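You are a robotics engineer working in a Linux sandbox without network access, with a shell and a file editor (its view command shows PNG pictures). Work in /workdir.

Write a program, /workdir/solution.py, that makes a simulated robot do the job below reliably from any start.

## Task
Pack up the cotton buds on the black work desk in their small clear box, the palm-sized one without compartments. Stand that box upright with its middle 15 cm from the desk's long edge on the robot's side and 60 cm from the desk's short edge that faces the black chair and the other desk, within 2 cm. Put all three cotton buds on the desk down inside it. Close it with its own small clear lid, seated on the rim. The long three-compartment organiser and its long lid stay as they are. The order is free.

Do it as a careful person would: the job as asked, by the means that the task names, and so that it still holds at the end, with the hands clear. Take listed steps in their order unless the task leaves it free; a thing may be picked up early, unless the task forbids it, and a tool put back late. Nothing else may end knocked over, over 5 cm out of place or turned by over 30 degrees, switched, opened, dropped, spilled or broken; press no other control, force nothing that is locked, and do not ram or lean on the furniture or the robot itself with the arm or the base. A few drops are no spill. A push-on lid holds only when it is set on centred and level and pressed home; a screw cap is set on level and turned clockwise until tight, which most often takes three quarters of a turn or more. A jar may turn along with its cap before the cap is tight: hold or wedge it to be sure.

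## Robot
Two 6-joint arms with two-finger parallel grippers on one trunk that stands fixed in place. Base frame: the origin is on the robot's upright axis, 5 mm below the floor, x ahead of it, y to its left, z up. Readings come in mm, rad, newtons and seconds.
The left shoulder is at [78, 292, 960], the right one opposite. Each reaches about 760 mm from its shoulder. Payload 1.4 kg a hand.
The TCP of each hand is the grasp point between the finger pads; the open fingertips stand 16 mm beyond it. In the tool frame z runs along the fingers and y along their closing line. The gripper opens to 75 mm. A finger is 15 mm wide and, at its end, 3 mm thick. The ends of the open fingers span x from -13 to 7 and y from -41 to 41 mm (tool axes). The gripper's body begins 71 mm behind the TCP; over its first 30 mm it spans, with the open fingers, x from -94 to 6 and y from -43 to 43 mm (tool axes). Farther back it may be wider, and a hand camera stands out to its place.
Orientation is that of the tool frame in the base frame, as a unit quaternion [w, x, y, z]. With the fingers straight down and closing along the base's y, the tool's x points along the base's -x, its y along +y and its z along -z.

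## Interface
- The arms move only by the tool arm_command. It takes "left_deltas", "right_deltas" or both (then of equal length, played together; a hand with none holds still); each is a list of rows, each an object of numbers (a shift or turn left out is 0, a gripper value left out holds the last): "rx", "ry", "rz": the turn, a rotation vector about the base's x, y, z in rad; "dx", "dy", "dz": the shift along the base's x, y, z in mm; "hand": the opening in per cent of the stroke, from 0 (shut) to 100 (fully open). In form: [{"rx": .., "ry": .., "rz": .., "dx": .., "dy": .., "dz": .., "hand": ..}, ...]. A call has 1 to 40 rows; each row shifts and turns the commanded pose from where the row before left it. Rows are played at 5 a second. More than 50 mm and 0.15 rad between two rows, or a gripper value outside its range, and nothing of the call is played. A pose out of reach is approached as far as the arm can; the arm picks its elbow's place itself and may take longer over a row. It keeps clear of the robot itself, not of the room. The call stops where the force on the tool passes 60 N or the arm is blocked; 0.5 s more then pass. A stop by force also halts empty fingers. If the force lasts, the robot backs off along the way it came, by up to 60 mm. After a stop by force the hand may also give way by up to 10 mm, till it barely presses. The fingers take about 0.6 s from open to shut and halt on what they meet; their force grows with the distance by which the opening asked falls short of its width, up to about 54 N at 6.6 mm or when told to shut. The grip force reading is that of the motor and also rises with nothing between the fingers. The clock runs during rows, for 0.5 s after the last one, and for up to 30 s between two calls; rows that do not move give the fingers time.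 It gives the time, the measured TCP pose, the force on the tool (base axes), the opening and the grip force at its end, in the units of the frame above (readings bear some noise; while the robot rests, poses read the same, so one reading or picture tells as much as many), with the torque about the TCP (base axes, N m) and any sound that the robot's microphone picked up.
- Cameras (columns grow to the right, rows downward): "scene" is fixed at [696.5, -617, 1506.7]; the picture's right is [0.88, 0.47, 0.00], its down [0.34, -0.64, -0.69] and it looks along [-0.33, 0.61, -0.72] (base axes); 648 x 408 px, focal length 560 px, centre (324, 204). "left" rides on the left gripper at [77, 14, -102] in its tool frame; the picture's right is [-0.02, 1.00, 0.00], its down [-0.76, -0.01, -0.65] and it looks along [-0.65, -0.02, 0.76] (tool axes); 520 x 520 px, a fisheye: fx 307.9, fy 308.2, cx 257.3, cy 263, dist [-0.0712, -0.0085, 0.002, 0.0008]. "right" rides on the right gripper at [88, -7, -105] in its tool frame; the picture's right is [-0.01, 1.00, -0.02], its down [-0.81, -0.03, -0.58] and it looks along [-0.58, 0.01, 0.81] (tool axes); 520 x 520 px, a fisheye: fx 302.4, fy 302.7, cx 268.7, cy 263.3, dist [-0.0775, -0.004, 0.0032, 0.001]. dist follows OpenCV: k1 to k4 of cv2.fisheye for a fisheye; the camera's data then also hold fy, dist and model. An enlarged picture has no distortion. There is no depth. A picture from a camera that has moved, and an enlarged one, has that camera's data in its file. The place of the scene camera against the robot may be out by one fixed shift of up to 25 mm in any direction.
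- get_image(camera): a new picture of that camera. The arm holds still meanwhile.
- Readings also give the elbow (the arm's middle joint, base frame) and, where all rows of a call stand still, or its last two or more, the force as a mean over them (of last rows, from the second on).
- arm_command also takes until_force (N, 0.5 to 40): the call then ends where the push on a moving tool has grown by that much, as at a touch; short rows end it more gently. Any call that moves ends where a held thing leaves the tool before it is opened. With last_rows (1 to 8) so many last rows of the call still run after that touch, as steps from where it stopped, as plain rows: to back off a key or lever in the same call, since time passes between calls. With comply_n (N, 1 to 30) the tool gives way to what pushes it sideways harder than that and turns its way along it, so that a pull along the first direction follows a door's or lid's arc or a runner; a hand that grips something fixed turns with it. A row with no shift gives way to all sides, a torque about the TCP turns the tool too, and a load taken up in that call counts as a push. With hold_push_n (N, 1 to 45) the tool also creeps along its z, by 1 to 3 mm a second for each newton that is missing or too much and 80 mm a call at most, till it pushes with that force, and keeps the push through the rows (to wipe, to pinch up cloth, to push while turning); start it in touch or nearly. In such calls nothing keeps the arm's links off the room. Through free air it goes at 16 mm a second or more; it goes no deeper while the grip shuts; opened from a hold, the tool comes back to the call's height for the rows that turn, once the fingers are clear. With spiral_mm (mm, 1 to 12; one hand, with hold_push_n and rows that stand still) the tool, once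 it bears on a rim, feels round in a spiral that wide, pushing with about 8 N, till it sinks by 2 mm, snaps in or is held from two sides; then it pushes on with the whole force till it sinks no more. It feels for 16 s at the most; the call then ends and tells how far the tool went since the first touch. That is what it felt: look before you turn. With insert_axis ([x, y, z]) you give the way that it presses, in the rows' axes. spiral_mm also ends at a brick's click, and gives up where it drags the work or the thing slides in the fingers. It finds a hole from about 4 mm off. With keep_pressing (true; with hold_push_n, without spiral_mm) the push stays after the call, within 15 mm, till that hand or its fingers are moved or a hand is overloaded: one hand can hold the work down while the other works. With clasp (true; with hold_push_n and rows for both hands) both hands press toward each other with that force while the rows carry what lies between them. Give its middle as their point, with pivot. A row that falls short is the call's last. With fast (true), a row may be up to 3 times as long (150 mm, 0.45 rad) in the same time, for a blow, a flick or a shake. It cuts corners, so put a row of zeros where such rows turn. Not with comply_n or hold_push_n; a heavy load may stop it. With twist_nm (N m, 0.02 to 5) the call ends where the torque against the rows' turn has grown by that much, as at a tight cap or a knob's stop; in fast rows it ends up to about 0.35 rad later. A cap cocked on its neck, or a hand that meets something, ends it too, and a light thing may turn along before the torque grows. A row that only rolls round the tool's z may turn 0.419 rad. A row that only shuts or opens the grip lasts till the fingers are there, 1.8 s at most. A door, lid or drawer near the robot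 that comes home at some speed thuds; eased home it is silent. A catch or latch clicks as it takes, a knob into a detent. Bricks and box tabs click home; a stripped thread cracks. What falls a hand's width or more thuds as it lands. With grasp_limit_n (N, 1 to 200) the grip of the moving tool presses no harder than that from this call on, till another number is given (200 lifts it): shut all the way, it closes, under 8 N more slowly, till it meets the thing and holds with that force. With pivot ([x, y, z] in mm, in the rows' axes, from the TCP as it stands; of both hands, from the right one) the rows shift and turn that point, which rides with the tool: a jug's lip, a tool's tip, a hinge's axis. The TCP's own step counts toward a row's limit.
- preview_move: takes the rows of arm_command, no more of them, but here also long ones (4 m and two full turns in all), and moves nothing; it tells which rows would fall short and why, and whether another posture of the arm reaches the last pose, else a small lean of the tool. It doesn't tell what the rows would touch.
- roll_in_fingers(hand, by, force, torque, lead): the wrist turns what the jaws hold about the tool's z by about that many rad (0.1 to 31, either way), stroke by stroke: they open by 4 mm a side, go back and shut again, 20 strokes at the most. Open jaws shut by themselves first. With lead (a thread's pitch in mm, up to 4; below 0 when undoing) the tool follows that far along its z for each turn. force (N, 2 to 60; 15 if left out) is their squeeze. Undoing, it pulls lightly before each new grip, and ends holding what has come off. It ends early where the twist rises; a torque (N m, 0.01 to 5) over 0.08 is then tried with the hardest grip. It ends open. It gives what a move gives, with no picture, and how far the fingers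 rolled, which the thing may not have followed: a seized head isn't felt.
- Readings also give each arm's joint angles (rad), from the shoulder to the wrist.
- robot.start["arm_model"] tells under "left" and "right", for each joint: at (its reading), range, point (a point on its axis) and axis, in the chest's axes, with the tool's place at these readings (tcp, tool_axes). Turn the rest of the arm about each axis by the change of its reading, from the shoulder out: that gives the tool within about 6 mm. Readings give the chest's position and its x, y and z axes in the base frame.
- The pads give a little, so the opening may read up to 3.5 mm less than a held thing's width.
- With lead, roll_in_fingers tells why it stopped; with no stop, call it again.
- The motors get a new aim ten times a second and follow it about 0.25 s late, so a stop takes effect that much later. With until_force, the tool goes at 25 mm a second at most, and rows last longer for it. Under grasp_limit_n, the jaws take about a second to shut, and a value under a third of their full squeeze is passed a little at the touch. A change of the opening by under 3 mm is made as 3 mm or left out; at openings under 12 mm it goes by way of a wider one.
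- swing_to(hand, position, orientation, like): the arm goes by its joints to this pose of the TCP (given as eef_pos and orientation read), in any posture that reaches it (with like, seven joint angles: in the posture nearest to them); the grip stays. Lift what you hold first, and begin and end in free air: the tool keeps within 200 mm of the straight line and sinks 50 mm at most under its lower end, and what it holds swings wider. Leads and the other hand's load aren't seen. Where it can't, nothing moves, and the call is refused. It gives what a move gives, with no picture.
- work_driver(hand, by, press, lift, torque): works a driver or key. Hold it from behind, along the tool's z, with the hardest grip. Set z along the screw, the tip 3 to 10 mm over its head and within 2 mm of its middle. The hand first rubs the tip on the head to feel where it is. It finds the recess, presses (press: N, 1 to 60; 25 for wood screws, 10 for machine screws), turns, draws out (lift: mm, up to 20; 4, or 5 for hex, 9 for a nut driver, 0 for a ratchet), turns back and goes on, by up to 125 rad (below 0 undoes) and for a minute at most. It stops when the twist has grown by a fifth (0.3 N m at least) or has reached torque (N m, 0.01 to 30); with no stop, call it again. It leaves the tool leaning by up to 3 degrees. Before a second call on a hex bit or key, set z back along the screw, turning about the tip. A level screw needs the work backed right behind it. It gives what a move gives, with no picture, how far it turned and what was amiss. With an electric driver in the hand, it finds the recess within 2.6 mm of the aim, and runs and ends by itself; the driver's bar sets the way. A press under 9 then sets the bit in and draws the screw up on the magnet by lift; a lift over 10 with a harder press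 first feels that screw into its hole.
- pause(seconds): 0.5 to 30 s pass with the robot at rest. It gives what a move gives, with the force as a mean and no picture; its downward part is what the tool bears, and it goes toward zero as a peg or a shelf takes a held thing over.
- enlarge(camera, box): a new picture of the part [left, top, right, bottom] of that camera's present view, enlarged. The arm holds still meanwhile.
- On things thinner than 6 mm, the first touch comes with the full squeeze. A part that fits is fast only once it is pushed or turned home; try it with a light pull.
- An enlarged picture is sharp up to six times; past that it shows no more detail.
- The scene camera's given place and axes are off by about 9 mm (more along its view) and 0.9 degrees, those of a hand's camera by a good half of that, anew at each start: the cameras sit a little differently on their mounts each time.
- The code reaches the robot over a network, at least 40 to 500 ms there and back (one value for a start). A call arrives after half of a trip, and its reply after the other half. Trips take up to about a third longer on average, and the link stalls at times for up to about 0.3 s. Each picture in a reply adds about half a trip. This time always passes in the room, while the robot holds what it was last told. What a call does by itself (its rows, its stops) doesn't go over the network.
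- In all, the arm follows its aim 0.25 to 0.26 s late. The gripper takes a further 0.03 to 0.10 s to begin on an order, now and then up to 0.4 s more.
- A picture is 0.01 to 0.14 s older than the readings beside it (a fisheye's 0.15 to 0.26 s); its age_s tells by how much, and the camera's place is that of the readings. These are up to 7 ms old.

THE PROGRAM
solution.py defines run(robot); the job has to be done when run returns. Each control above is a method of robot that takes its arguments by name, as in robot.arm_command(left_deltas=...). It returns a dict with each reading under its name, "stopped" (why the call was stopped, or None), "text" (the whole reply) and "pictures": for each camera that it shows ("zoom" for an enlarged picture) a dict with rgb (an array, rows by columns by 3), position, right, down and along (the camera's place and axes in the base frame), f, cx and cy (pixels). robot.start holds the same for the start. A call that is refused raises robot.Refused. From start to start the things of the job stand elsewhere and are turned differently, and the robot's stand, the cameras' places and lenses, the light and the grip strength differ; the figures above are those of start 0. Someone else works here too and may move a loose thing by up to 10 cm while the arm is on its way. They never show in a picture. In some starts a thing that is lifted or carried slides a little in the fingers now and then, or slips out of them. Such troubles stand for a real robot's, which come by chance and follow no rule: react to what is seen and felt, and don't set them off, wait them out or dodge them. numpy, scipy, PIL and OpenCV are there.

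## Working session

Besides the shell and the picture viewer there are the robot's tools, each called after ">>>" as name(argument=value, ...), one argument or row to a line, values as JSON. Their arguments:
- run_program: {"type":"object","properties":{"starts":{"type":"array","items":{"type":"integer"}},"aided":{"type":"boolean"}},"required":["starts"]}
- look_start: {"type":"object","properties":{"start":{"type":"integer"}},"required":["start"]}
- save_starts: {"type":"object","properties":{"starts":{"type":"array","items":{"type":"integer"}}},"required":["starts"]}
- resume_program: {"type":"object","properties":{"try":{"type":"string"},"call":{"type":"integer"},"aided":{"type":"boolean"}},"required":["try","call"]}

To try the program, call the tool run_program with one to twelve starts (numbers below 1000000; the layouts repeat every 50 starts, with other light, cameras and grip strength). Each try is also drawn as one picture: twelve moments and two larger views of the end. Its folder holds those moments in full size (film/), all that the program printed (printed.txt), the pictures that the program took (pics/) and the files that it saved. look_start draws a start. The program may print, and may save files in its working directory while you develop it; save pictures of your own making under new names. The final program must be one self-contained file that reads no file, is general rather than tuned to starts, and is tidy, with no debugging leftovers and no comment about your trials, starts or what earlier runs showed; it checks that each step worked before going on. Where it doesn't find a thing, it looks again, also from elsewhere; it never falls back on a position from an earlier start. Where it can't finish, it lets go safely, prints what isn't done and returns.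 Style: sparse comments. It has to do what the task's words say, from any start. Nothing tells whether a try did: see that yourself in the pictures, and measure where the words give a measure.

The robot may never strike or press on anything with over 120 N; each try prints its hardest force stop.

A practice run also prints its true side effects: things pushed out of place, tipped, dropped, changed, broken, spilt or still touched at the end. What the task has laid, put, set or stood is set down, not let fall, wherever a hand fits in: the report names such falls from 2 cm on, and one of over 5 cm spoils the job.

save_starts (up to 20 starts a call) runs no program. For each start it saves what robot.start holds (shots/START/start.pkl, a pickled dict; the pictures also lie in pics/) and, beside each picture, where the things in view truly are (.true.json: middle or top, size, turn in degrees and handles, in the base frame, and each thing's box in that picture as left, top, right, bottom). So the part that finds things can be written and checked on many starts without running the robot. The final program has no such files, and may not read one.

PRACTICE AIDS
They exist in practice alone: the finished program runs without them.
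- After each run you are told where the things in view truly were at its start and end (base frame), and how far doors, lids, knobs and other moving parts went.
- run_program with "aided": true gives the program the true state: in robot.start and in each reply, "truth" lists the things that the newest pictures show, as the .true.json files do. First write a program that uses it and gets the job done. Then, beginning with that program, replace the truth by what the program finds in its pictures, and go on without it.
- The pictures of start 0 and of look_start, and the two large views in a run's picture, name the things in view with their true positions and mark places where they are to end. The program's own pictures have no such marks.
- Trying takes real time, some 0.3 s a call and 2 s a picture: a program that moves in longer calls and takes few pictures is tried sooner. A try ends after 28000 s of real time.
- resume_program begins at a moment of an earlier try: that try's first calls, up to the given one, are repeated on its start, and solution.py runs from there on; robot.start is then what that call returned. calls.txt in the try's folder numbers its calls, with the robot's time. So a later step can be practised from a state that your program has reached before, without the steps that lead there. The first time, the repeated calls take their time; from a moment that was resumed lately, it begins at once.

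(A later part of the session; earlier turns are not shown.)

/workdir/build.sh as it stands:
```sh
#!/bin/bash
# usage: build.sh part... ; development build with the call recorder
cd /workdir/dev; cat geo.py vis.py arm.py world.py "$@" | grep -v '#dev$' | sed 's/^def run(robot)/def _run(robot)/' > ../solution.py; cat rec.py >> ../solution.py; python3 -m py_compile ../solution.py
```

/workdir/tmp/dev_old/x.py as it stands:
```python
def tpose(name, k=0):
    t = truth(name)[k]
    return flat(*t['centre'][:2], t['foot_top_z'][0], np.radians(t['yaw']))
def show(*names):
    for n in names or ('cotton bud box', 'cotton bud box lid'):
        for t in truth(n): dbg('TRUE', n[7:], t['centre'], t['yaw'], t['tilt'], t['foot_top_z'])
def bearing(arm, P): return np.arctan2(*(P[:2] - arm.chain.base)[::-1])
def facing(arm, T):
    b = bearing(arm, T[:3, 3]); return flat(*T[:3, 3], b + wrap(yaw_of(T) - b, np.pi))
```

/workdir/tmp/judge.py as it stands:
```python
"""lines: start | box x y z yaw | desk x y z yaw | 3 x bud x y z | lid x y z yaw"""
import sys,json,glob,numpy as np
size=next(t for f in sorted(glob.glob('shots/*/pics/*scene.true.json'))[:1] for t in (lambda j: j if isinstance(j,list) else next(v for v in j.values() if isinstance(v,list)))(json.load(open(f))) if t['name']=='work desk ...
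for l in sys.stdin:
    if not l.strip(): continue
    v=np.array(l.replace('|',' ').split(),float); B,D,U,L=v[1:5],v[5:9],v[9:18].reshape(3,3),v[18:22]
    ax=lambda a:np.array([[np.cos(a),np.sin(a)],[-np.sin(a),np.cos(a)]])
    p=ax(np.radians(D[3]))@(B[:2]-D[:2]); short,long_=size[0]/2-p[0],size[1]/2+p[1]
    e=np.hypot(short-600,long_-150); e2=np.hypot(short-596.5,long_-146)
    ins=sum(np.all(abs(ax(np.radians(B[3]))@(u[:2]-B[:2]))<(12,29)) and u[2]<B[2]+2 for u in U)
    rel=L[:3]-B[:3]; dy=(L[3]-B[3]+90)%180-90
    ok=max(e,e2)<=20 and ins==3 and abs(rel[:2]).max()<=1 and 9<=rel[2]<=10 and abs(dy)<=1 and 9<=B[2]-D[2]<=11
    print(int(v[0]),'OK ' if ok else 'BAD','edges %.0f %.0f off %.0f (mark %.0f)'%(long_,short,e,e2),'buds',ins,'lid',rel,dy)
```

>>> run_program(
  starts=[30,31,32,33,34,35,36,37,38,39],
)

```text
start 30: the program ran to its end; ended at 875 s after 303 calls; force stops 0; side effects: none; picture: runs/077_start30/film.png
truly, at the start (base frame, mm): cotton bud box middle [433.0, -176.0, 763.0], turned 4.0 degrees; work desk top [726.0, 54.0, 753.0], turned -90.0 degrees; cotton bud middle [590.0, 241.0, 755.0], turned -29.0 degrees; cotton bud middle [387.0, 4.0, 755.0], turned 169.0 degrees; cotton bud middle [442.0, 221.0, 755.0], turned 94.0 degrees; cotton bud box lid middle [663.0, -105.0, 757.0], turned 7.0 degrees
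truly, at the end (base frame, mm): cotton bud box middle [518.0, 45.0, 763.0], turned -7.0 degrees; work desk top [726.0, 54.0, 753.0], turned -90.0 degrees; cotton bud middle [514.0, 43.0, 759.0], turned -7.0 degrees; cotton bud middle [515.0, 53.0, 759.0], turned 174.0 degrees; cotton bud middle [511.0, 22.0, 759.0], turned 173.0 degrees; cotton bud box lid middle [519.0, 45.0, 773.0], turned -7.0 degrees; sixty second key middle [684.0, 508.0, 843.0], slid to -0.0 (shut 0.0, open 2.0); practice tile middle [650.0, 372.0, 758.0], turned 10.0 degrees; thirty second key middle [683.0, 592.0, 843.0], slid to -0.0 (shut 0.0, open 2.0)
truly, parts that move: sixty second key slides from 0 (shut) to 2 (open) mm: -0 at the start, -0 to -0 on the way, -0 at the end; thirty second key slides from 0 (shut) to 2 (open) mm: -0 at the start, -0 to -0 on the way, -0 at the end

start 31: the program ran to its end; ended at 824 s after 325 calls; force stops 0; side effects: none; picture: runs/077_start31/film.png
truly, at the start (base frame, mm): cotton bud box middle [407.0, -239.0, 753.0], turned -3.0 degrees; work desk top [644.0, 76.0, 743.0], turned -92.0 degrees; cotton bud middle [354.0, 288.0, 745.0], turned -70.0 degrees; cotton bud middle [359.0, -135.0, 745.0], turned 155.0 degrees; cotton bud middle [502.0, 241.0, 745.0], turned 89.0 degrees; cotton bud box lid middle [533.0, -89.0, 747.0], turned -5.0 degrees; nail sticker sheet middle [642.0, -289.0, 743.0], its own corners [[618.0, -334.0, 743.0], [679.0, -325.0, 743.0], [666.0, -244.0, 743.0], [605.0, -253.0, 743.0]], 100% lying open; practice tile middle [587.0, 407.0, 748.0], turned -65.0 degrees; black bead pouch middle [732.0, -229.0, 750.0]; silver stud pouch middle [725.0, -79.0, 746.0]
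truly, at the end (base frame, mm): cotton bud box middle [432.0, 78.0, 753.0], turned -2.0 degrees; work desk top [644.0, 76.0, 743.0], turned -92.0 degrees; cotton bud middle [430.0, 102.0, 749.0], turned -2.0 degrees; cotton bud middle [428.0, 77.0, 749.0], turned 179.0 degrees; cotton bud middle [427.0, 68.0, 749.0], turned 178.0 degrees; cotton bud box lid middle [432.0, 78.0, 762.0], turned -2.0 degrees; sixty second key middle [618.0, 531.0, 833.0], slid to -0.0 (shut 0.0, open 2.0); practice tile middle [587.0, 407.0, 748.0], turned -65.0 degrees; thirty second key middle [621.0, 615.0, 833.0], slid to -0.0 (shut 0.0, open 2.0); nail lamp middle [654.0, 572.0, 787.0], turned -92.0 degrees
truly, parts that move: sixty second key slides from 0 (shut) to 2 (open) mm: -0 at the start, -0 to -0 on the way, -0 at the end; thirty second key slides from 0 (shut) to 2 (open) mm: -0 at the start, -0 to -0 on the way, -0 at the end

start 32: the program ran to its end; ended at 766 s after 292 calls; force stops 0; side effects: none; picture: runs/077_start32/film.png
truly, at the start (base frame, mm): cotton bud box middle [453.0, -89.0, 753.0], turned 1.0 degrees; work desk top [739.0, 105.0, 743.0], turned -89.0 degrees; cotton bud middle [396.0, 123.0, 745.0], turned 9.0 degrees; cotton bud middle [466.0, 5.0, 745.0], turned -138.0 degrees; cotton bud middle [506.0, 331.0, 745.0], turned 95.0 degrees; cotton bud box lid middle [677.0, -94.0, 748.0], turned 60.0 degrees
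truly, at the end (base frame, mm): cotton bud box middle [528.0, 90.0, 753.0], turned -2.0 degrees; work desk top [739.0, 105.0, 743.0], turned -89.0 degrees; cotton bud middle [524.0, 97.0, 749.0], turned -2.0 degrees; cotton bud middle [526.0, 87.0, 749.0], turned 177.0 degrees; cotton bud middle [523.0, 75.0, 749.0], turned 177.0 degrees; cotton bud box lid middle [528.0, 91.0, 763.0], turned -2.0 degrees; sixty second key middle [691.0, 559.0, 833.0], slid to -0.0 (shut 0.0, open 2.0)
truly, parts that move: sixty second key slides from 0 (shut) to 2 (open) mm: -0 at the start, -0 to -0 on the way, -0 at the end; thirty second key slides from 0 (shut) to 2 (open) mm: -0 at the start, -0 to -0 on the way, -0 at the end

start 33: the program ran to its end; ended at 640 s after 237 calls; force stops 0; side effects: none; picture: runs/077_start33/film.png
truly, at the start (base frame, mm): cotton bud box middle [411.0, -165.0, 769.0], turned -9.0 degrees; work desk top [652.0, 44.0, 759.0], turned -95.0 degrees; cotton bud middle [353.0, 225.0, 761.0], turned -31.0 degrees; cotton bud middle [313.0, -27.0, 761.0], turned 25.0 degrees; cotton bud middle [514.0, 251.0, 761.0], turned 142.0 degrees; cotton bud box lid middle [568.0, -176.0, 764.0], turned 148.0 degrees; nail sticker sheet middle [628.0, -320.0, 760.0], its own corners [[602.0, -364.0, 759.0], [663.0, -358.0, 759.0], [655.0, -276.0, 759.0], [593.0, -282.0, 759.0]], 100% lying open
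truly, at the end (base frame, mm): cotton bud box middle [443.0, 57.0, 769.0], turned -9.0 degrees; work desk top [652.0, 44.0, 759.0], turned -95.0 degrees; cotton bud middle [437.0, 41.0, 765.0], turned -9.0 degrees; cotton bud middle [441.0, 65.0, 765.0], turned -8.0 degrees; cotton bud middle [439.0, 54.0, 765.0], turned 172.0 degrees; cotton bud box lid middle [443.0, 57.0, 779.0], turned 171.0 degrees; sixty second key middle [653.0, 500.0, 849.0], slid to -0.0 (shut 0.0, open 2.0); thirty second key middle [661.0, 584.0, 849.0], slid to -0.0 (shut 0.0, open 2.0); nail sticker sheet middle [628.0, -320.0, 760.0], its own corners [[602.0, -364.0, 759.0], [663.0, -358.0, 759.0], [655.0, -276.0, 759.0], [593.0, -282.0, 759.0]], 100% lying open; beige cloth middle [657.0, -467.0, 765.0], its own corners [[750.0, -394.0, 767.0], [742.0, -407.0, 770.0], [739.0, -432.0, 774.0], [747.0, -393.0, 764.0]], 26% lying open; practice tile middle [641.0, 335.0, 764.0], turned 30.0 degrees
truly, parts that move: sixty second key slides from 0 (shut) to 2 (open) mm: -0 at the start, -0 to -0 on the way, -0 at the end; thirty second key slides from 0 (shut) to 2 (open) mm: -0 at the start, -0 to -0 on the way, -0 at the end

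start 34: the program ran to its end; ended at 627 s after 228 calls; force stops 0; side effects: none; picture: runs/077_start34/film.png
truly, at the start (base frame, mm): cotton bud box middle [425.0, -51.0, 752.0], turned 7.0 degrees; work desk top [685.0, 58.0, 742.0], turned -86.0 degrees; cotton bud middle [406.0, 164.0, 744.0], turned 176.0 degrees; cotton bud middle [391.0, 63.0, 744.0], turned -81.0 degrees; cotton bud middle [550.0, 259.0, 744.0], turned 77.0 degrees; cotton bud box lid middle [535.0, -170.0, 746.0], turned 60.0 degrees; practice tile middle [656.0, 383.0, 747.0], turned 12.0 degrees; sixty second key middle [616.0, 509.0, 832.0], slid to -0.0 (shut 0.0, open 2.0)
truly, at the end (base frame, mm): cotton bud box middle [478.0, 30.0, 752.0], turned -2.0 degrees; work desk top [685.0, 58.0, 742.0], turned -86.0 degrees; cotton bud middle [475.0, 37.0, 748.0], turned 179.0 degrees; cotton bud middle [473.0, 10.0, 748.0], turned -3.0 degrees; cotton bud middle [473.0, 27.0, 748.0], turned -3.0 degrees; cotton bud box lid middle [478.0, 30.0, 761.0], turned -2.0 degrees; sixty second key middle [616.0, 509.0, 832.0], slid to -0.0 (shut 0.0, open 2.0); thirty second key middle [611.0, 592.0, 832.0], slid to -0.0 (shut 0.0, open 2.0); nail lamp middle [647.0, 553.0, 787.0], turned -86.0 degrees; practice tile middle [656.0, 383.0, 747.0], turned 12.0 degrees
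truly, parts that move: sixty second key slides from 0 (shut) to 2 (open) mm: -0 at the start, -0 to -0 on the way, -0 at the end; thirty second key slides from 0 (shut) to 2 (open) mm: -0 at the start, -0 to -0 on the way, -0 at the end

start 35: the program ran to its end; ended at 590 s after 242 calls; force stops 0; side effects: none; picture: runs/077_start35/film.png
truly, at the start (base frame, mm): cotton bud box middle [423.0, -140.0, 767.0], turned 1.0 degrees; work desk top [653.0, 100.0, 757.0], turned -85.0 degrees; cotton bud middle [319.0, 303.0, 759.0], turned 110.0 degrees; cotton bud middle [447.0, -55.0, 759.0], turned 35.0 degrees; cotton bud middle [532.0, 192.0, 759.0], turned -124.0 degrees; cotton bud box lid middle [611.0, 55.0, 762.0], turned -152.0 degrees
truly, at the end (base frame, mm): cotton bud box middle [452.0, 67.0, 767.0], turned 5.0 degrees; work desk top [653.0, 100.0, 757.0], turned -85.0 degrees; cotton bud middle [448.0, 63.0, 763.0], turned -178.0 degrees; cotton bud middle [446.0, 86.0, 763.0], turned 5.0 degrees; cotton bud middle [447.0, 73.0, 763.0], turned -175.0 degrees; cotton bud box lid middle [453.0, 67.0, 777.0], turned -175.0 degrees; sixty second key middle [572.0, 549.0, 847.0], slid to -0.0 (shut 0.0, open 2.0); thirty second key middle [564.0, 633.0, 847.0], slid to -0.0 (shut 0.0, open 2.0); nail lamp middle [602.0, 594.0, 802.0], turned -85.0 degrees; practice tile middle [615.0, 408.0, 762.0], turned -28.0 degrees
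truly, parts that move: sixty second key slides from 0 (shut) to 2 (open) mm: -0 at the start, -0 to -0 on the way, -0 at the end; thirty second key slides from 0 (shut) to 2 (open) mm: -0 at the start, -0 to -0 on the way, -0 at the end

start 36: the program ran to its end; ended at 655 s after 250 calls; force stops 0; side effects: none; picture: runs/077_start36/film.png
truly, at the start (base frame, mm): cotton bud box middle [368.0, -95.0, 766.0], turned -8.0 degrees; work desk top [662.0, 47.0, 756.0], turned -94.0 degrees; cotton bud middle [485.0, 156.0, 758.0], turned -126.0 degrees; cotton bud middle [333.0, 41.0, 758.0], turned 9.0 degrees; cotton bud middle [545.0, 305.0, 758.0], turned -27.0 degrees; cotton bud box lid middle [470.0, -206.0, 761.0], turned -101.0 degrees; nail sticker sheet middle [644.0, -317.0, 757.0], its own corners [[618.0, -361.0, 756.0], [679.0, -354.0, 756.0], [670.0, -273.0, 756.0], [608.0, -280.0, 756.0]], 100% lying open
truly, at the end (base frame, mm): cotton bud box middle [453.0, 52.0, 766.0], turned -7.0 degrees; work desk top [662.0, 47.0, 756.0], turned -94.0 degrees; cotton bud middle [447.0, 35.0, 762.0], turned 171.0 degrees; cotton bud middle [450.0, 60.0, 762.0], turned -6.0 degrees; cotton bud middle [448.0, 48.0, 762.0], turned -8.0 degrees; cotton bud box lid middle [453.0, 52.0, 776.0], turned 173.0 degrees; sixty second key middle [657.0, 503.0, 846.0], slid to -0.0 (shut 0.0, open 2.0); thirty second key middle [664.0, 587.0, 846.0], slid to -0.0 (shut 0.0, open 2.0); practice tile middle [646.0, 360.0, 761.0], turned -28.0 degrees; nail sticker sheet middle [644.0, -317.0, 757.0], its own corners [[618.0, -361.0, 756.0], [679.0, -354.0, 756.0], [670.0, -273.0, 756.0], [608.0, -280.0, 756.0]], 100% lying open
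truly, parts that move: sixty second key slides from 0 (shut) to 2 (open) mm: -0 at the start, -0 to -0 on the way, -0 at the end; thirty second key slides from 0 (shut) to 2 (open) mm: -0 at the start, -0 to -0 on the way, -0 at the end

start 37: the program ran to its end; ended at 760 s after 280 calls; force stops 0; side effects: none; picture: runs/077_start37/film.png
truly, at the start (base frame, mm): cotton bud box middle [451.0, -53.0, 763.0], turned -7.0 degrees; work desk top [678.0, 66.0, 753.0], turned -93.0 degrees; cotton bud middle [468.0, 234.0, 755.0], turned -46.0 degrees; cotton bud middle [443.0, -160.0, 755.0], turned 86.0 degrees; cotton bud middle [539.0, 335.0, 755.0], turned 11.0 degrees; cotton bud box lid middle [629.0, -64.0, 758.0], turned -18.0 degrees; nail sticker sheet middle [669.0, -299.0, 754.0], its own corners [[644.0, -344.0, 753.0], [706.0, -335.0, 753.0], [694.0, -254.0, 753.0], [633.0, -263.0, 753.0]], 100% lying open
truly, at the end (base frame, mm): cotton bud box middle [462.0, 56.0, 763.0], turned -1.0 degrees; work desk top [678.0, 66.0, 753.0], turned -93.0 degrees; cotton bud middle [459.0, 68.0, 759.0], turned -5.0 degrees; cotton bud middle [458.0, 38.0, 759.0], turned -2.0 degrees; cotton bud middle [458.0, 52.0, 759.0], turned -1.0 degrees; cotton bud box lid middle [463.0, 56.0, 773.0], turned -1.0 degrees; sixty second key middle [660.0, 522.0, 843.0], slid to -0.0 (shut 0.0, open 2.0); thirty second key middle [664.0, 606.0, 843.0], slid to -0.0 (shut 0.0, open 2.0)
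truly, parts that move: sixty second key slides from 0 (shut) to 2 (open) mm: -0 at the start, -0 to -0 on the way, -0 at the end; thirty second key slides from 0 (shut) to 2 (open) mm: -0 at the start, -0 to -0 on the way, -0 at the end

start 38: the program ran to its end; ended at 853 s after 329 calls; force stops 0; side effects: none; picture: runs/077_start38/film.png
truly, at the start (base frame, mm): cotton bud box middle [397.0, -157.0, 767.0], turned 5.0 degrees; work desk top [660.0, 123.0, 757.0], turned -84.0 degrees; cotton bud middle [435.0, 282.0, 759.0], turned 27.0 degrees; cotton bud middle [473.0, -11.0, 759.0], turned -68.0 degrees; cotton bud middle [552.0, 251.0, 759.0], turned -91.0 degrees; cotton bud box lid middle [598.0, -61.0, 762.0], turned 165.0 degrees; practice tile middle [555.0, 425.0, 762.0], turned -2.0 degrees
truly, at the end (base frame, mm): cotton bud box middle [452.0, 94.0, 767.0], turned 7.0 degrees; work desk top [660.0, 123.0, 757.0], turned -84.0 degrees; cotton bud middle [450.0, 77.0, 763.0], turned 8.0 degrees; cotton bud middle [446.0, 111.0, 763.0], turned -177.0 degrees; cotton bud middle [448.0, 95.0, 763.0], turned 8.0 degrees; cotton bud box lid middle [453.0, 94.0, 777.0], turned -173.0 degrees; sixty second key middle [572.0, 571.0, 847.0], slid to -0.0 (shut 0.0, open 2.0); practice tile middle [555.0, 425.0, 762.0], turned -2.0 degrees; thirty second key middle [563.0, 655.0, 847.0], slid to -0.0 (shut 0.0, open 2.0); nail lamp middle [601.0, 616.0, 802.0], turned -84.0 degrees
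truly, parts that move: sixty second key slides from 0 (shut) to 2 (open) mm: -0 at the start, -0 to -0 on the way, -0 at the end; thirty second key slides from 0 (shut) to 2 (open) mm: -0 at the start, -0 to -0 on the way, -0 at the end

start 39: the program ran to its end; ended at 764 s after 268 calls; force stops 0; side effects: none; picture: runs/077_start39/film.png
truly, at the start (base frame, mm): cotton bud box middle [404.0, -245.0, 757.0], turned 6.0 degrees; work desk top [705.0, 62.0, 747.0], turned -89.0 degrees; cotton bud middle [494.0, 201.0, 749.0], turned -171.0 degrees; cotton bud middle [406.0, -43.0, 749.0], turned 101.0 degrees; cotton bud middle [595.0, 244.0, 749.0], turned 104.0 degrees; cotton bud box lid middle [602.0, -139.0, 752.0], turned 163.0 degrees
truly, at the end (base frame, mm): cotton bud box middle [490.0, 49.0, 757.0], turned 5.0 degrees; work desk top [705.0, 62.0, 747.0], turned -89.0 degrees; cotton bud middle [487.0, 32.0, 753.0], turned -175.0 degrees; cotton bud middle [485.0, 61.0, 753.0], turned 5.0 degrees; cotton bud middle [486.0, 50.0, 753.0], turned -175.0 degrees; cotton bud box lid middle [491.0, 50.0, 767.0], turned -175.0 degrees; sixty second key middle [658.0, 515.0, 837.0], slid to -0.0 (shut 0.0, open 2.0); practice tile middle [616.0, 403.0, 752.0], turned -10.0 degrees; thirty second key middle [657.0, 599.0, 837.0], slid to -0.0 (shut 0.0, open 2.0)
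truly, parts that move: sixty second key slides from 0 (shut) to 2 (open) mm: -0 at the start, -0 to -0 on the way, -0 at the end; thirty second key slides from 0 (shut) to 2 (open) mm: -0 at the start, -0 to -0 on the way, -0 at the end
```

```bash
cd /workdir && python3 tmp/judge.py <<'E'
30 518 45 763 -7 | 726 54 753 -90 | 514 43 759 515 53 759 511 22 759 | 519 45 773 -7
31 432 78 753 -2 | 644 76 743 -92 | 430 102 749 428 77 749 427 68 749 | 432 78 762 -2
32 528 90 753 -2 | 739 105 743 -89 | 524 97 749 526 87 749 523 75 749 | 528 91 763 -2
33 443 57 769 -9 | 652 44 759 -95 | 437 41 765 441 65 765 439 54 765 | 443 57 779 171
34 478 30 752 -2 | 685 58 742 -86 | 475 37 748 473 10 748 473 27 748 | 478 30 761 -2
35 452 67 767 5 | 653 100 757 -85 | 448 63 763 446 86 763 447 73 763 | 453 67 777 -175
36 453 52 766 -7 | 662 47 756 -94 | 447 35 762 450 60 762 448 48 762 | 453 52 776 173
37 462 56 763 -1 | 678 66 753 -93 | 459 68 759 458 38 759 458 52 759 | 463 56 773 -1
38 452 94 767 7 | 660 123 757 -84 | 450 77 763 446 111 763 448 95 763 | 453 94 777 -173
39 490 49 757 5 | 705 62 747 -89 | 487 32 753 485 61 753 486 50 753 | 491 50 767 -175
E
cat runs/077*/printed.txt
```

```text
30 OK  edges 148 598 off 3 (mark 2) buds 3 lid [ 1.  0. 10.] 0.0
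31 OK  edges 144 601 off 6 (mark 5) buds 3 lid [0. 0. 9.] 0.0
32 OK  edges 145 595 off 7 (mark 2) buds 3 lid [ 0.  1. 10.] 0.0
33 OK  edges 147 601 off 4 (mark 5) buds 3 lid [ 0.  0. 10.] 0.0
34 OK  edges 148 593 off 7 (mark 4) buds 3 lid [0. 0. 9.] 0.0
35 OK  edges 153 591 off 9 (mark 9) buds 3 lid [ 1.  0. 10.] 0.0
36 OK  edges 147 597 off 4 (mark 1) buds 3 lid [ 0.  0. 10.] 0.0
37 OK  edges 141 585 off 17 (mark 12) buds 3 lid [ 1.  0. 10.] 0.0
38 OK  edges 146 599 off 4 (mark 3) buds 3 lid [ 1.  0. 10.] 0.0
39 OK  edges 141 597 off 10 (mark 5) buds 3 lid [ 1.  1. 10.] 0.0
```

View /workdir/runs/077_start37/film.png

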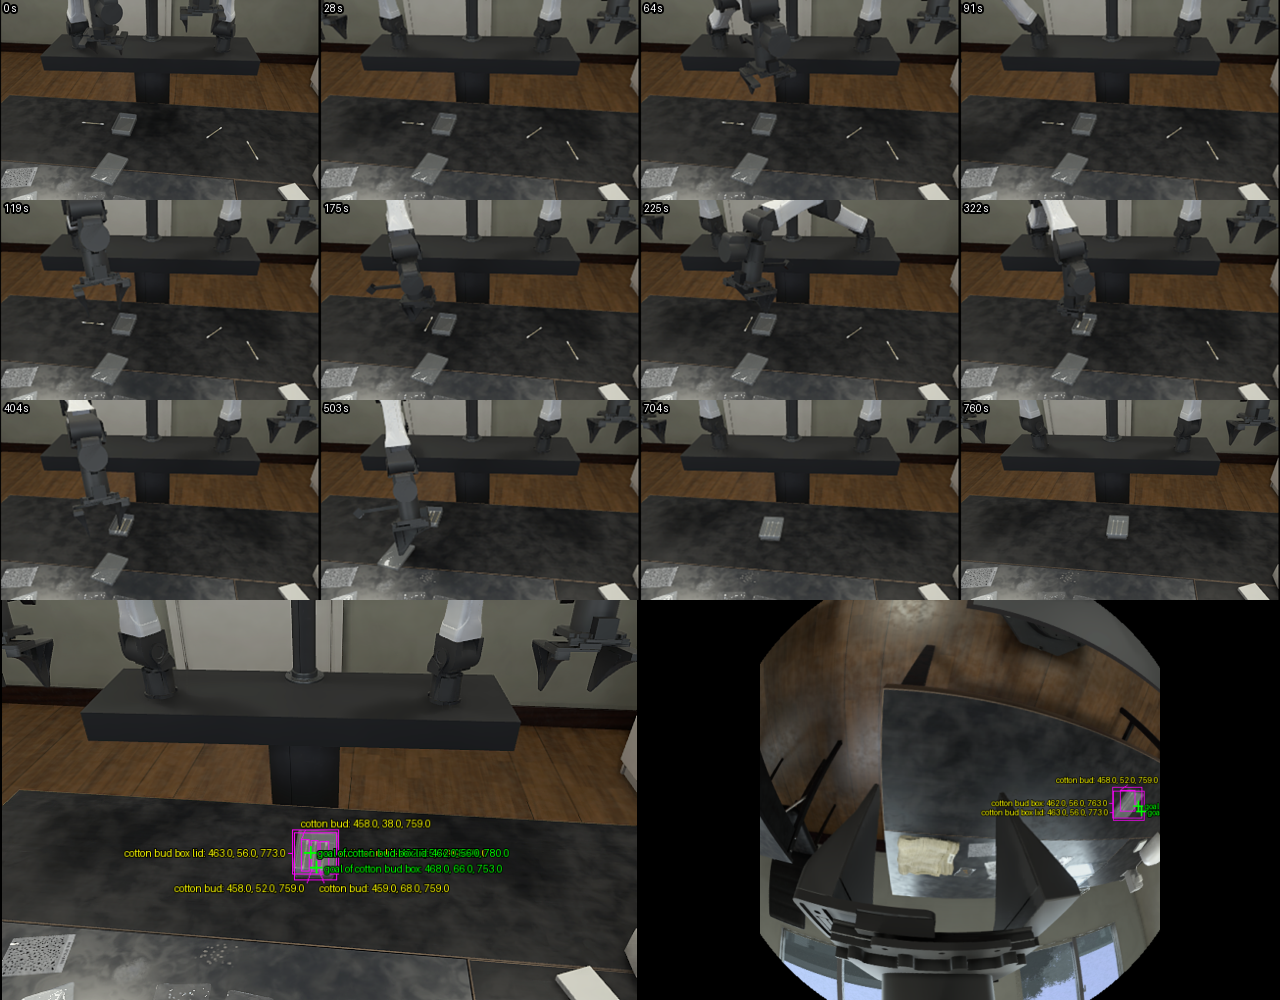

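>>> run_program(
  starts=[40,41,42,43,44,45,46,47,48,49],
)

```text
start 40: the program ran to its end; ended at 629 s after 248 calls; force stops 0; side effects: none; picture: runs/078_start40/film.png
truly, at the start (base frame, mm): cotton bud box middle [391.0, -207.0, 768.0], turned 6.0 degrees; work desk top [691.0, 69.0, 758.0], turned -86.0 degrees; cotton bud middle [418.0, 219.0, 760.0], turned -11.0 degrees; cotton bud middle [433.0, -34.0, 760.0], turned 28.0 degrees; cotton bud middle [558.0, 74.0, 760.0], turned -55.0 degrees; cotton bud box lid middle [645.0, -30.0, 762.0], turned -30.0 degrees
truly, at the end (base frame, mm): cotton bud box middle [483.0, 47.0, 768.0], turned -4.0 degrees; work desk top [691.0, 69.0, 758.0], turned -86.0 degrees; cotton bud middle [478.0, 23.0, 764.0], turned -4.0 degrees; cotton bud middle [479.0, 53.0, 764.0], turned -3.0 degrees; cotton bud middle [479.0, 43.0, 764.0], turned -3.0 degrees; cotton bud box lid middle [483.0, 48.0, 777.0], turned -4.0 degrees; practice tile middle [560.0, 387.0, 763.0], turned 27.0 degrees; sixty second key middle [623.0, 520.0, 848.0], slid to -0.0 (shut 0.0, open 2.0); thirty second key middle [618.0, 604.0, 848.0], slid to -0.0 (shut 0.0, open 2.0); nail lamp middle [654.0, 564.0, 803.0], turned -86.0 degrees
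truly, parts that move: sixty second key slides from 0 (shut) to 2 (open) mm: -0 at the start, -0 to -0 on the way, -0 at the end; thirty second key slides from 0 (shut) to 2 (open) mm: -0 at the start, -0 to -0 on the way, -0 at the end

start 41: the program ran to its end; ended at 1027 s after 371 calls; force stops 0; side effects: none; picture: runs/078_start41/film.png
truly, at the start (base frame, mm): cotton bud box middle [416.0, -212.0, 762.0], turned 6.0 degrees; work desk top [738.0, 45.0, 752.0], turned -89.0 degrees; cotton bud middle [579.0, 167.0, 754.0], turned 84.0 degrees; cotton bud middle [503.0, -110.0, 754.0], turned -63.0 degrees; cotton bud middle [741.0, 125.0, 754.0], turned -118.0 degrees; cotton bud box lid middle [632.0, 1.0, 756.0], turned -121.0 degrees
truly, at the end (base frame, mm): cotton bud box middle [531.0, 25.0, 762.0], turned 2.0 degrees; work desk top [738.0, 45.0, 752.0], turned -89.0 degrees; cotton bud middle [526.0, 17.0, 758.0], turned 170.0 degrees; cotton bud middle [526.0, 47.0, 758.0], turned 2.0 degrees; cotton bud middle [526.0, 34.0, 758.0], turned -179.0 degrees; cotton bud box lid middle [531.0, 25.0, 771.0], turned 2.0 degrees; sixty second key middle [687.0, 499.0, 842.0], slid to -0.0 (shut 0.0, open 2.0); thirty second key middle [685.0, 583.0, 842.0], slid to -0.0 (shut 0.0, open 2.0)
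truly, parts that move: sixty second key slides from 0 (shut) to 2 (open) mm: -0 at the start, -0 to -0 on the way, -0 at the end; thirty second key slides from 0 (shut) to 2 (open) mm: -0 at the start, -0 to -0 on the way, -0 at the end

start 42: the program ran to its end; ended at 1895 s after 700 calls; force stops 0; side effects: none; picture: runs/078_start42/film.png
truly, at the start (base frame, mm): cotton bud box middle [425.0, -257.0, 763.0], turned -3.0 degrees; work desk top [736.0, 31.0, 753.0], turned -91.0 degrees; cotton bud middle [553.0, 216.0, 755.0], turned -42.0 degrees; cotton bud middle [412.0, -52.0, 755.0], turned 125.0 degrees; cotton bud middle [646.0, 118.0, 755.0], turned -170.0 degrees; cotton bud box lid middle [654.0, -6.0, 758.0], turned 2.0 degrees
truly, at the end (base frame, mm): cotton bud box middle [527.0, 306.0, 763.0], turned 66.0 degrees; work desk top [736.0, 31.0, 753.0], turned -91.0 degrees; cotton bud middle [533.0, 299.0, 759.0], turned 68.0 degrees; cotton bud middle [507.0, 310.0, 759.0], turned 66.0 degrees; cotton bud middle [517.0, 307.0, 759.0], turned -113.0 degrees; cotton bud box lid middle [525.0, 303.0, 775.0], turned 66.0 degrees
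truly, parts that move: sixty second key slides from 0 (shut) to 2 (open) mm: -0 at the start, -0 to -0 on the way, -0 at the end; thirty second key slides from 0 (shut) to 2 (open) mm: -0 at the start, -0 to -0 on the way, -0 at the end
Stopped, as the box was moved. Not done: closing the box; standing the box at its place

start 43: the program ran to its end; ended at 618 s after 229 calls; force stops 0; side effects: none; picture: runs/078_start43/film.png
truly, at the start (base frame, mm): cotton bud box middle [366.0, -83.0, 769.0], turned 4.0 degrees; work desk top [644.0, 117.0, 759.0], turned -85.0 degrees; cotton bud middle [346.0, 139.0, 761.0], turned 6.0 degrees; cotton bud middle [469.0, -18.0, 761.0], turned 153.0 degrees; cotton bud middle [484.0, 318.0, 761.0], turned -109.0 degrees; cotton bud box lid middle [577.0, 101.0, 764.0], turned 21.0 degrees; practice tile middle [544.0, 453.0, 764.0], turned 9.0 degrees; sixty second key middle [568.0, 567.0, 849.0], slid to -0.0 (shut 0.0, open 2.0); nail sticker sheet middle [682.0, -246.0, 760.0], its own corners [[663.0, -294.0, 760.0], [723.0, -277.0, 760.0], [701.0, -198.0, 760.0], [641.0, -215.0, 760.0]], 100% lying open
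truly, at the end (base frame, mm): cotton bud box middle [434.0, 90.0, 769.0], turned 5.0 degrees; work desk top [644.0, 117.0, 759.0], turned -85.0 degrees; cotton bud middle [430.0, 113.0, 765.0], turned 4.0 degrees; cotton bud middle [431.0, 87.0, 765.0], turned -175.0 degrees; cotton bud middle [431.0, 77.0, 765.0], turned -174.0 degrees; cotton bud box lid middle [435.0, 90.0, 779.0], turned 5.0 degrees; sixty second key middle [568.0, 567.0, 849.0], slid to -0.0 (shut 0.0, open 2.0); practice tile middle [544.0, 453.0, 764.0], turned 9.0 degrees; thirty second key middle [561.0, 650.0, 849.0], slid to -0.0 (shut 0.0, open 2.0); nail lamp middle [598.0, 611.0, 804.0], turned -85.0 degrees
truly, parts that move: sixty second key slides from 0 (shut) to 2 (open) mm: -0 at the start, -0 to -0 on the way, -0 at the end; thirty second key slides from 0 (shut) to 2 (open) mm: -0 at the start, -0 to -0 on the way, -0 at the end

start 44: the program ran to its end; ended at 790 s after 305 calls; force stops 0; side effects: none; picture: runs/078_start44/film.png
truly, at the start (base frame, mm): cotton bud box middle [457.0, -119.0, 757.0], turned -2.0 degrees; work desk top [736.0, 67.0, 747.0], turned -87.0 degrees; cotton bud middle [432.0, 278.0, 749.0], turned 159.0 degrees; cotton bud middle [424.0, 70.0, 749.0], turned -32.0 degrees; cotton bud middle [494.0, 167.0, 749.0], turned 105.0 degrees; cotton bud box lid middle [649.0, -106.0, 751.0], turned -58.0 degrees
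truly, at the end (base frame, mm): cotton bud box middle [530.0, 51.0, 757.0], turned -1.0 degrees; work desk top [736.0, 67.0, 747.0], turned -87.0 degrees; cotton bud middle [526.0, 56.0, 753.0], turned -179.0 degrees; cotton bud middle [526.0, 27.0, 753.0], turned -1.0 degrees; cotton bud middle [526.0, 49.0, 753.0], turned 178.0 degrees; cotton bud box lid middle [531.0, 51.0, 766.0], turned -1.0 degrees; practice tile middle [607.0, 401.0, 752.0], turned -5.0 degrees; sixty second key middle [673.0, 519.0, 837.0], slid to -0.0 (shut 0.0, open 2.0); thirty second key middle [668.0, 603.0, 837.0], slid to -0.0 (shut 0.0, open 2.0)
truly, parts that move: sixty second key slides from 0 (shut) to 2 (open) mm: -0 at the start, -0 to -0 on the way, -0 at the end; thirty second key slides from 0 (shut) to 2 (open) mm: -0 at the start, -0 to -0 on the way, -0 at the end

start 45: the program ran to its end; ended at 719 s after 255 calls; force stops 0; side effects: none; picture: runs/078_start45/film.png
truly, at the start (base frame, mm): cotton bud box middle [378.0, -129.0, 764.0], turned 5.0 degrees; work desk top [643.0, 82.0, 754.0], turned -90.0 degrees; cotton bud middle [329.0, 297.0, 756.0], turned -88.0 degrees; cotton bud middle [372.0, -44.0, 756.0], turned 58.0 degrees; cotton bud middle [531.0, 242.0, 756.0], turned -45.0 degrees; cotton bud box lid middle [574.0, -26.0, 759.0], turned -178.0 degrees; practice tile middle [593.0, 370.0, 759.0], turned -5.0 degrees; sixty second key middle [603.0, 536.0, 844.0], slid to -0.0 (shut 0.0, open 2.0)
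truly, at the end (base frame, mm): cotton bud box middle [434.0, 74.0, 764.0], turned -8.0 degrees; work desk top [643.0, 82.0, 754.0], turned -90.0 degrees; cotton bud middle [426.0, 55.0, 760.0], turned -10.0 degrees; cotton bud middle [430.0, 80.0, 760.0], turned -7.0 degrees; cotton bud middle [430.0, 69.0, 760.0], turned -7.0 degrees; cotton bud box lid middle [434.0, 74.0, 774.0], turned 172.0 degrees; sixty second key middle [603.0, 536.0, 844.0], slid to -0.0 (shut 0.0, open 2.0); thirty second key middle [602.0, 620.0, 844.0], slid to -0.0 (shut 0.0, open 2.0); practice tile middle [593.0, 370.0, 759.0], turned -5.0 degrees; nail lamp middle [637.0, 578.0, 799.0], turned -90.0 degrees
truly, parts that move: sixty second key slides from 0 (shut) to 2 (open) mm: -0 at the start, -0 to -0 on the way, -0 at the end; thirty second key slides from 0 (shut) to 2 (open) mm: -0 at the start, -0 to -0 on the way, -0 at the end

start 46: the program ran to its end; ended at 757 s after 276 calls; force stops 0; side effects: none; picture: runs/078_start46/film.png
truly, at the start (base frame, mm): cotton bud box middle [440.0, -277.0, 755.0], turned -2.0 degrees; work desk top [701.0, -10.0, 745.0], turned -95.0 degrees; cotton bud middle [455.0, 227.0, 747.0], turned 74.0 degrees; cotton bud middle [398.0, 27.0, 747.0], turned -31.0 degrees; cotton bud middle [711.0, 152.0, 747.0], turned -24.0 degrees; cotton bud box lid middle [470.0, -125.0, 749.0], turned -68.0 degrees; nail sticker sheet middle [676.0, -374.0, 745.0], its own corners [[649.0, -418.0, 745.0], [711.0, -412.0, 745.0], [703.0, -330.0, 745.0], [641.0, -336.0, 745.0]], 100% lying open
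truly, at the end (base frame, mm): cotton bud box middle [497.0, 1.0, 755.0], turned -7.0 degrees; work desk top [701.0, -10.0, 745.0], turned -95.0 degrees; cotton bud middle [490.0, -19.0, 751.0], turned -9.0 degrees; cotton bud middle [493.0, 12.0, 751.0], turned -6.0 degrees; cotton bud middle [491.0, -8.0, 751.0], turned -3.0 degrees; cotton bud box lid middle [497.0, 2.0, 764.0], turned 173.0 degrees; practice tile middle [638.0, 319.0, 750.0], turned 19.0 degrees; sixty second key middle [704.0, 446.0, 835.0], slid to -0.0 (shut 0.0, open 2.0)
truly, parts that move: sixty second key slides from 0 (shut) to 2 (open) mm: -0 at the start, -0 to -0 on the way, -0 at the end; thirty second key slides from 0 (shut) to 2 (open) mm: -0 at the start, -0 to -0 on the way, -0 at the end

start 47: the program ran to its end; ended at 889 s after 324 calls; force stops 0; side effects: none; picture: runs/078_start47/film.png
truly, at the start (base frame, mm): cotton bud box middle [383.0, -296.0, 752.0], turned 3.0 degrees; work desk top [676.0, 31.0, 742.0], turned -92.0 degrees; cotton bud middle [494.0, 159.0, 744.0], turned 130.0 degrees; cotton bud middle [383.0, -74.0, 744.0], turned 81.0 degrees; cotton bud middle [686.0, 134.0, 744.0], turned 50.0 degrees; cotton bud box lid middle [535.0, -239.0, 746.0], turned -18.0 degrees; nail sticker sheet middle [672.0, -334.0, 742.0], its own corners [[648.0, -379.0, 742.0], [709.0, -370.0, 742.0], [697.0, -289.0, 742.0], [635.0, -298.0, 742.0]], 100% lying open; practice tile middle [613.0, 342.0, 747.0], turned -55.0 degrees
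truly, at the end (base frame, mm): cotton bud box middle [465.0, 30.0, 752.0], turned -9.0 degrees; work desk top [676.0, 31.0, 742.0], turned -92.0 degrees; cotton bud middle [460.0, 15.0, 748.0], turned 172.0 degrees; cotton bud middle [463.0, 37.0, 748.0], turned -9.0 degrees; cotton bud middle [465.0, 32.0, 748.0], turned -9.0 degrees; cotton bud box lid middle [465.0, 30.0, 761.0], turned -9.0 degrees; sixty second key middle [652.0, 486.0, 832.0], slid to -0.0 (shut 0.0, open 2.0); practice tile middle [613.0, 342.0, 747.0], turned -55.0 degrees
truly, parts that move: sixty second key slides from 0 (shut) to 2 (open) mm: -0 at the start, -0 to -0 on the way, -0 at the end; thirty second key slides from 0 (shut) to 2 (open) mm: -0 at the start, -0 to -0 on the way, -0 at the end

start 48: the program ran to its end; ended at 776 s after 257 calls; force stops 0; side effects: none; picture: runs/078_start48/film.png
truly, at the start (base frame, mm): cotton bud box middle [429.0, -247.0, 763.0], turned -8.0 degrees; work desk top [684.0, 41.0, 754.0], turned -94.0 degrees; cotton bud middle [487.0, 139.0, 756.0], turned -154.0 degrees; cotton bud middle [356.0, 12.0, 756.0], turned -96.0 degrees; cotton bud middle [607.0, 296.0, 756.0], turned 76.0 degrees; cotton bud box lid middle [648.0, -29.0, 758.0], turned 1.0 degrees; nail sticker sheet middle [668.0, -324.0, 754.0], its own corners [[642.0, -368.0, 754.0], [704.0, -361.0, 754.0], [694.0, -279.0, 754.0], [632.0, -287.0, 754.0]], 100% lying open
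truly, at the end (base frame, mm): cotton bud box middle [471.0, 44.0, 763.0], turned -8.0 degrees; work desk top [684.0, 41.0, 754.0], turned -94.0 degrees; cotton bud middle [469.0, 30.0, 760.0], turned 173.0 degrees; cotton bud middle [470.0, 54.0, 760.0], turned 172.0 degrees; cotton bud middle [468.0, 42.0, 760.0], turned 173.0 degrees; cotton bud box lid middle [471.0, 44.0, 773.0], turned -8.0 degrees; sixty second key middle [675.0, 497.0, 843.0], slid to -0.0 (shut 0.0, open 2.0); thirty second key middle [681.0, 581.0, 843.0], slid to -0.0 (shut 0.0, open 2.0)
truly, parts that move: sixty second key slides from 0 (shut) to 2 (open) mm: -0 at the start, -0 to -0 on the way, -0 at the end; thirty second key slides from 0 (shut) to 2 (open) mm: -0 at the start, -0 to -0 on the way, -0 at the end

start 49: the program ran to its end; ended at 689 s after 261 calls; force stops 0; side effects: none; picture: runs/078_start49/film.png
truly, at the start (base frame, mm): cotton bud box middle [421.0, -113.0, 769.0], turned -9.0 degrees; work desk top [709.0, 59.0, 759.0], turned -94.0 degrees; cotton bud middle [551.0, 185.0, 761.0], turned -96.0 degrees; cotton bud middle [386.0, 59.0, 761.0], turned 150.0 degrees; cotton bud middle [681.0, 197.0, 761.0], turned 131.0 degrees; cotton bud box lid middle [585.0, -110.0, 764.0], turned -59.0 degrees
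truly, at the end (base frame, mm): cotton bud box middle [502.0, 62.0, 769.0], turned -11.0 degrees; work desk top [709.0, 59.0, 759.0], turned -94.0 degrees; cotton bud middle [496.0, 46.0, 765.0], turned -9.0 degrees; cotton bud middle [499.0, 72.0, 765.0], turned -178.0 degrees; cotton bud middle [496.0, 54.0, 765.0], turned 168.0 degrees; cotton bud box lid middle [502.0, 63.0, 779.0], turned -11.0 degrees; practice tile middle [660.0, 387.0, 764.0], turned -41.0 degrees; sixty second key middle [700.0, 515.0, 849.0], slid to -0.0 (shut 0.0, open 2.0)
truly, parts that move: sixty second key slides from 0 (shut) to 2 (open) mm: -0 at the start, -0 to -0 on the way, -0 at the end; thirty second key slides from 0 (shut) to 2 (open) mm: -0 at the start, -0 to -0 on the way, -0 at the end
```

```bash
cd /workdir && python3 tmp/judge.py <<'E'
40 483 47 768 -4 | 691 69 758 -86 | 478 23 764 479 53 764 479 43 764 | 483 48 777 -4
41 531 25 762 2 | 738 45 752 -89 | 526 17 758 526 47 758 526 34 758 | 531 25 771 2
42 527 306 763 66 | 736 31 753 -91 | 533 299 759 507 310 759 517 307 759 | 525 303 775 66
43 434 90 769 5 | 644 117 759 -85 | 430 113 765 431 87 765 431 77 765 | 435 90 779 5
44 530 51 757 -1 | 736 67 747 -87 | 526 56 753 526 27 753 526 49 753 | 531 51 766 -1
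45 434 74 764 -8 | 643 82 754 -90 | 426 55 760 430 80 760 430 69 760 | 434 74 774 172
46 497 1 755 -7 | 701 -10 745 -95 | 490 -19 751 493 12 751 491 -8 751 | 497 2 764 173
47 465 30 752 -9 | 676 31 742 -92 | 460 15 748 463 37 748 465 32 748 | 465 30 761 -9
48 471 44 763 -8 | 684 41 754 -94 | 469 30 760 470 54 760 468 42 760 | 471 44 773 -8
49 502 62 769 -11 | 709 59 759 -94 | 496 46 765 499 72 765 496 54 765 | 502 63 779 -11
E
./build.sh x.py job.py; rm -f resume.txt
```

```text
40 OK  edges 147 599 off 3 (mark 3) buds 3 lid [0. 1. 9.] 0.0
41 OK  edges 149 590 off 10 (mark 7) buds 3 lid [0. 0. 9.] 0.0
42 BAD edges 142 878 off 278 (mark 281) buds 3 lid [-2. -3. 12.] 0.0
43 OK  edges 144 598 off 6 (mark 2) buds 3 lid [ 1.  0. 10.] 0.0
44 OK  edges 149 601 off 1 (mark 6) buds 3 lid [1. 0. 9.] 0.0
45 OK  edges 147 598 off 3 (mark 2) buds 3 lid [ 0.  0. 10.] 0.0
46 OK  edges 152 600 off 2 (mark 7) buds 3 lid [0. 1. 9.] 0.0
47 OK  edges 145 598 off 5 (mark 2) buds 3 lid [0. 0. 9.] 0.0
48 OK  edges 143 595 off 9 (mark 3) buds 3 lid [ 0.  0. 10.] 0.0
49 OK  edges 149 595 off 5 (mark 4) buds 3 lid [ 0.  1. 10.] 0.0
```

View /workdir/runs/078_start42/film.png

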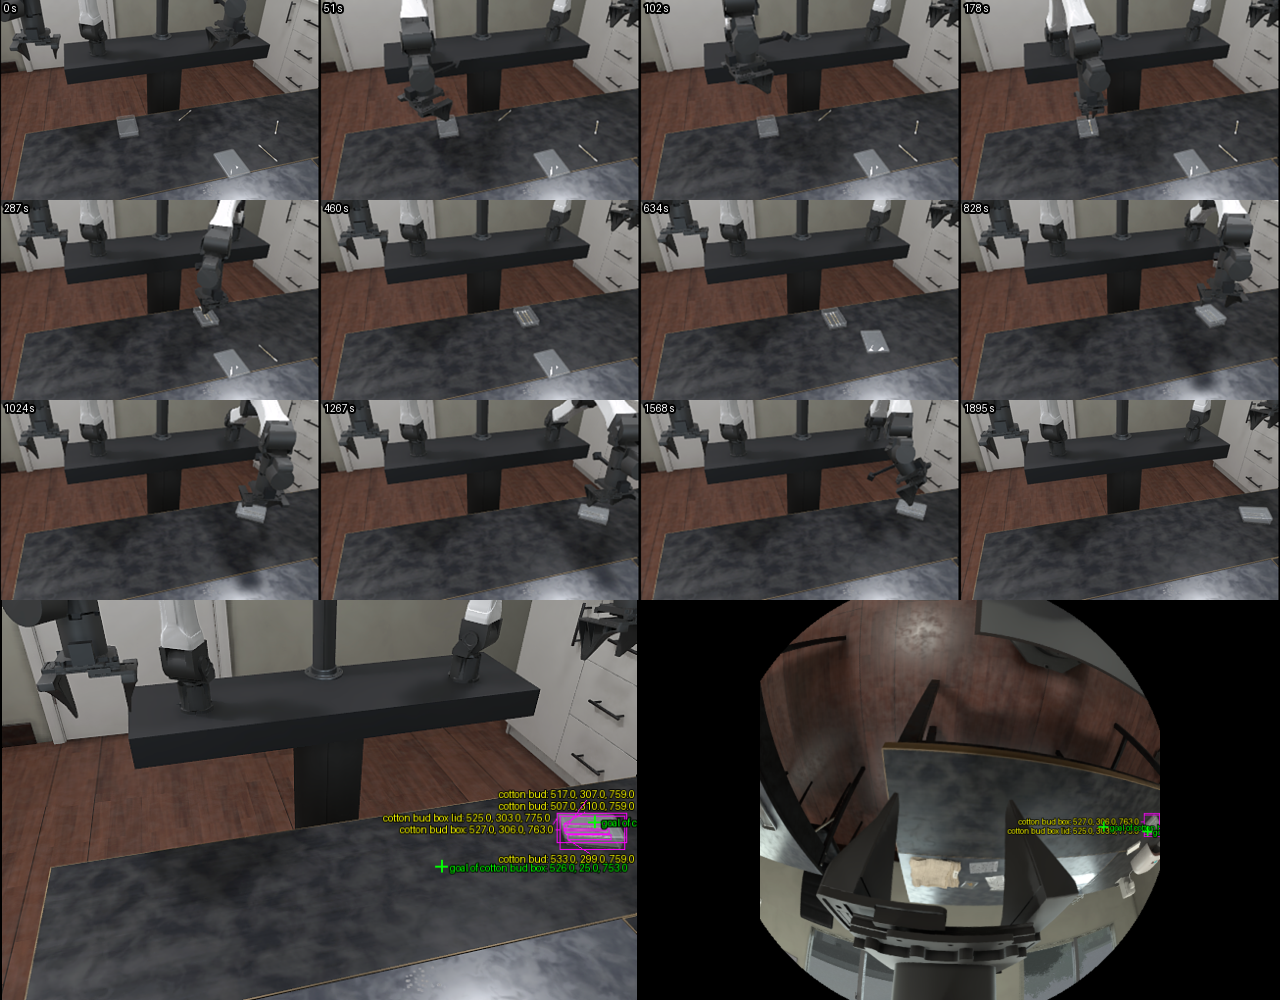

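>>> run_program(
  starts=[42],
  aided=true,
)

```text
start 42: the program ran to its end; ended at 873 s after 331 calls; force stops 0; side effects: none; picture: runs/079_start42/film.png
truly, at the start (base frame, mm): cotton bud box middle [425.0, -257.0, 763.0], turned -3.0 degrees; work desk top [736.0, 31.0, 753.0], turned -91.0 degrees; cotton bud middle [553.0, 216.0, 755.0], turned -42.0 degrees; cotton bud middle [412.0, -52.0, 755.0], turned 125.0 degrees; cotton bud middle [646.0, 118.0, 755.0], turned -170.0 degrees; cotton bud box lid middle [654.0, -6.0, 758.0], turned 2.0 degrees
truly, at the end (base frame, mm): cotton bud box middle [529.0, 30.0, 763.0], turned -6.0 degrees; work desk top [736.0, 31.0, 753.0], turned -91.0 degrees; cotton bud middle [522.0, 7.0, 759.0], turned -7.0 degrees; cotton bud middle [525.0, 37.0, 759.0], turned -4.0 degrees; cotton bud middle [524.0, 25.0, 759.0], turned 175.0 degrees; cotton bud box lid middle [529.0, 30.0, 773.0], turned -6.0 degrees; sixty second key middle [706.0, 486.0, 843.0], slid to -0.0 (shut 0.0, open 2.0)
truly, parts that move: sixty second key slides from 0 (shut) to 2 (open) mm: -0 at the start, -0 to -0 on the way, -0 at the end; thirty second key slides from 0 (shut) to 2 (open) mm: -0 at the start, -0 to -0 on the way, -0 at the end
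VERDICT goal [3. 5.] buds 3 lid [ 0.  0. 10.] 0 setbacks 2 sets 1 presses 1
```

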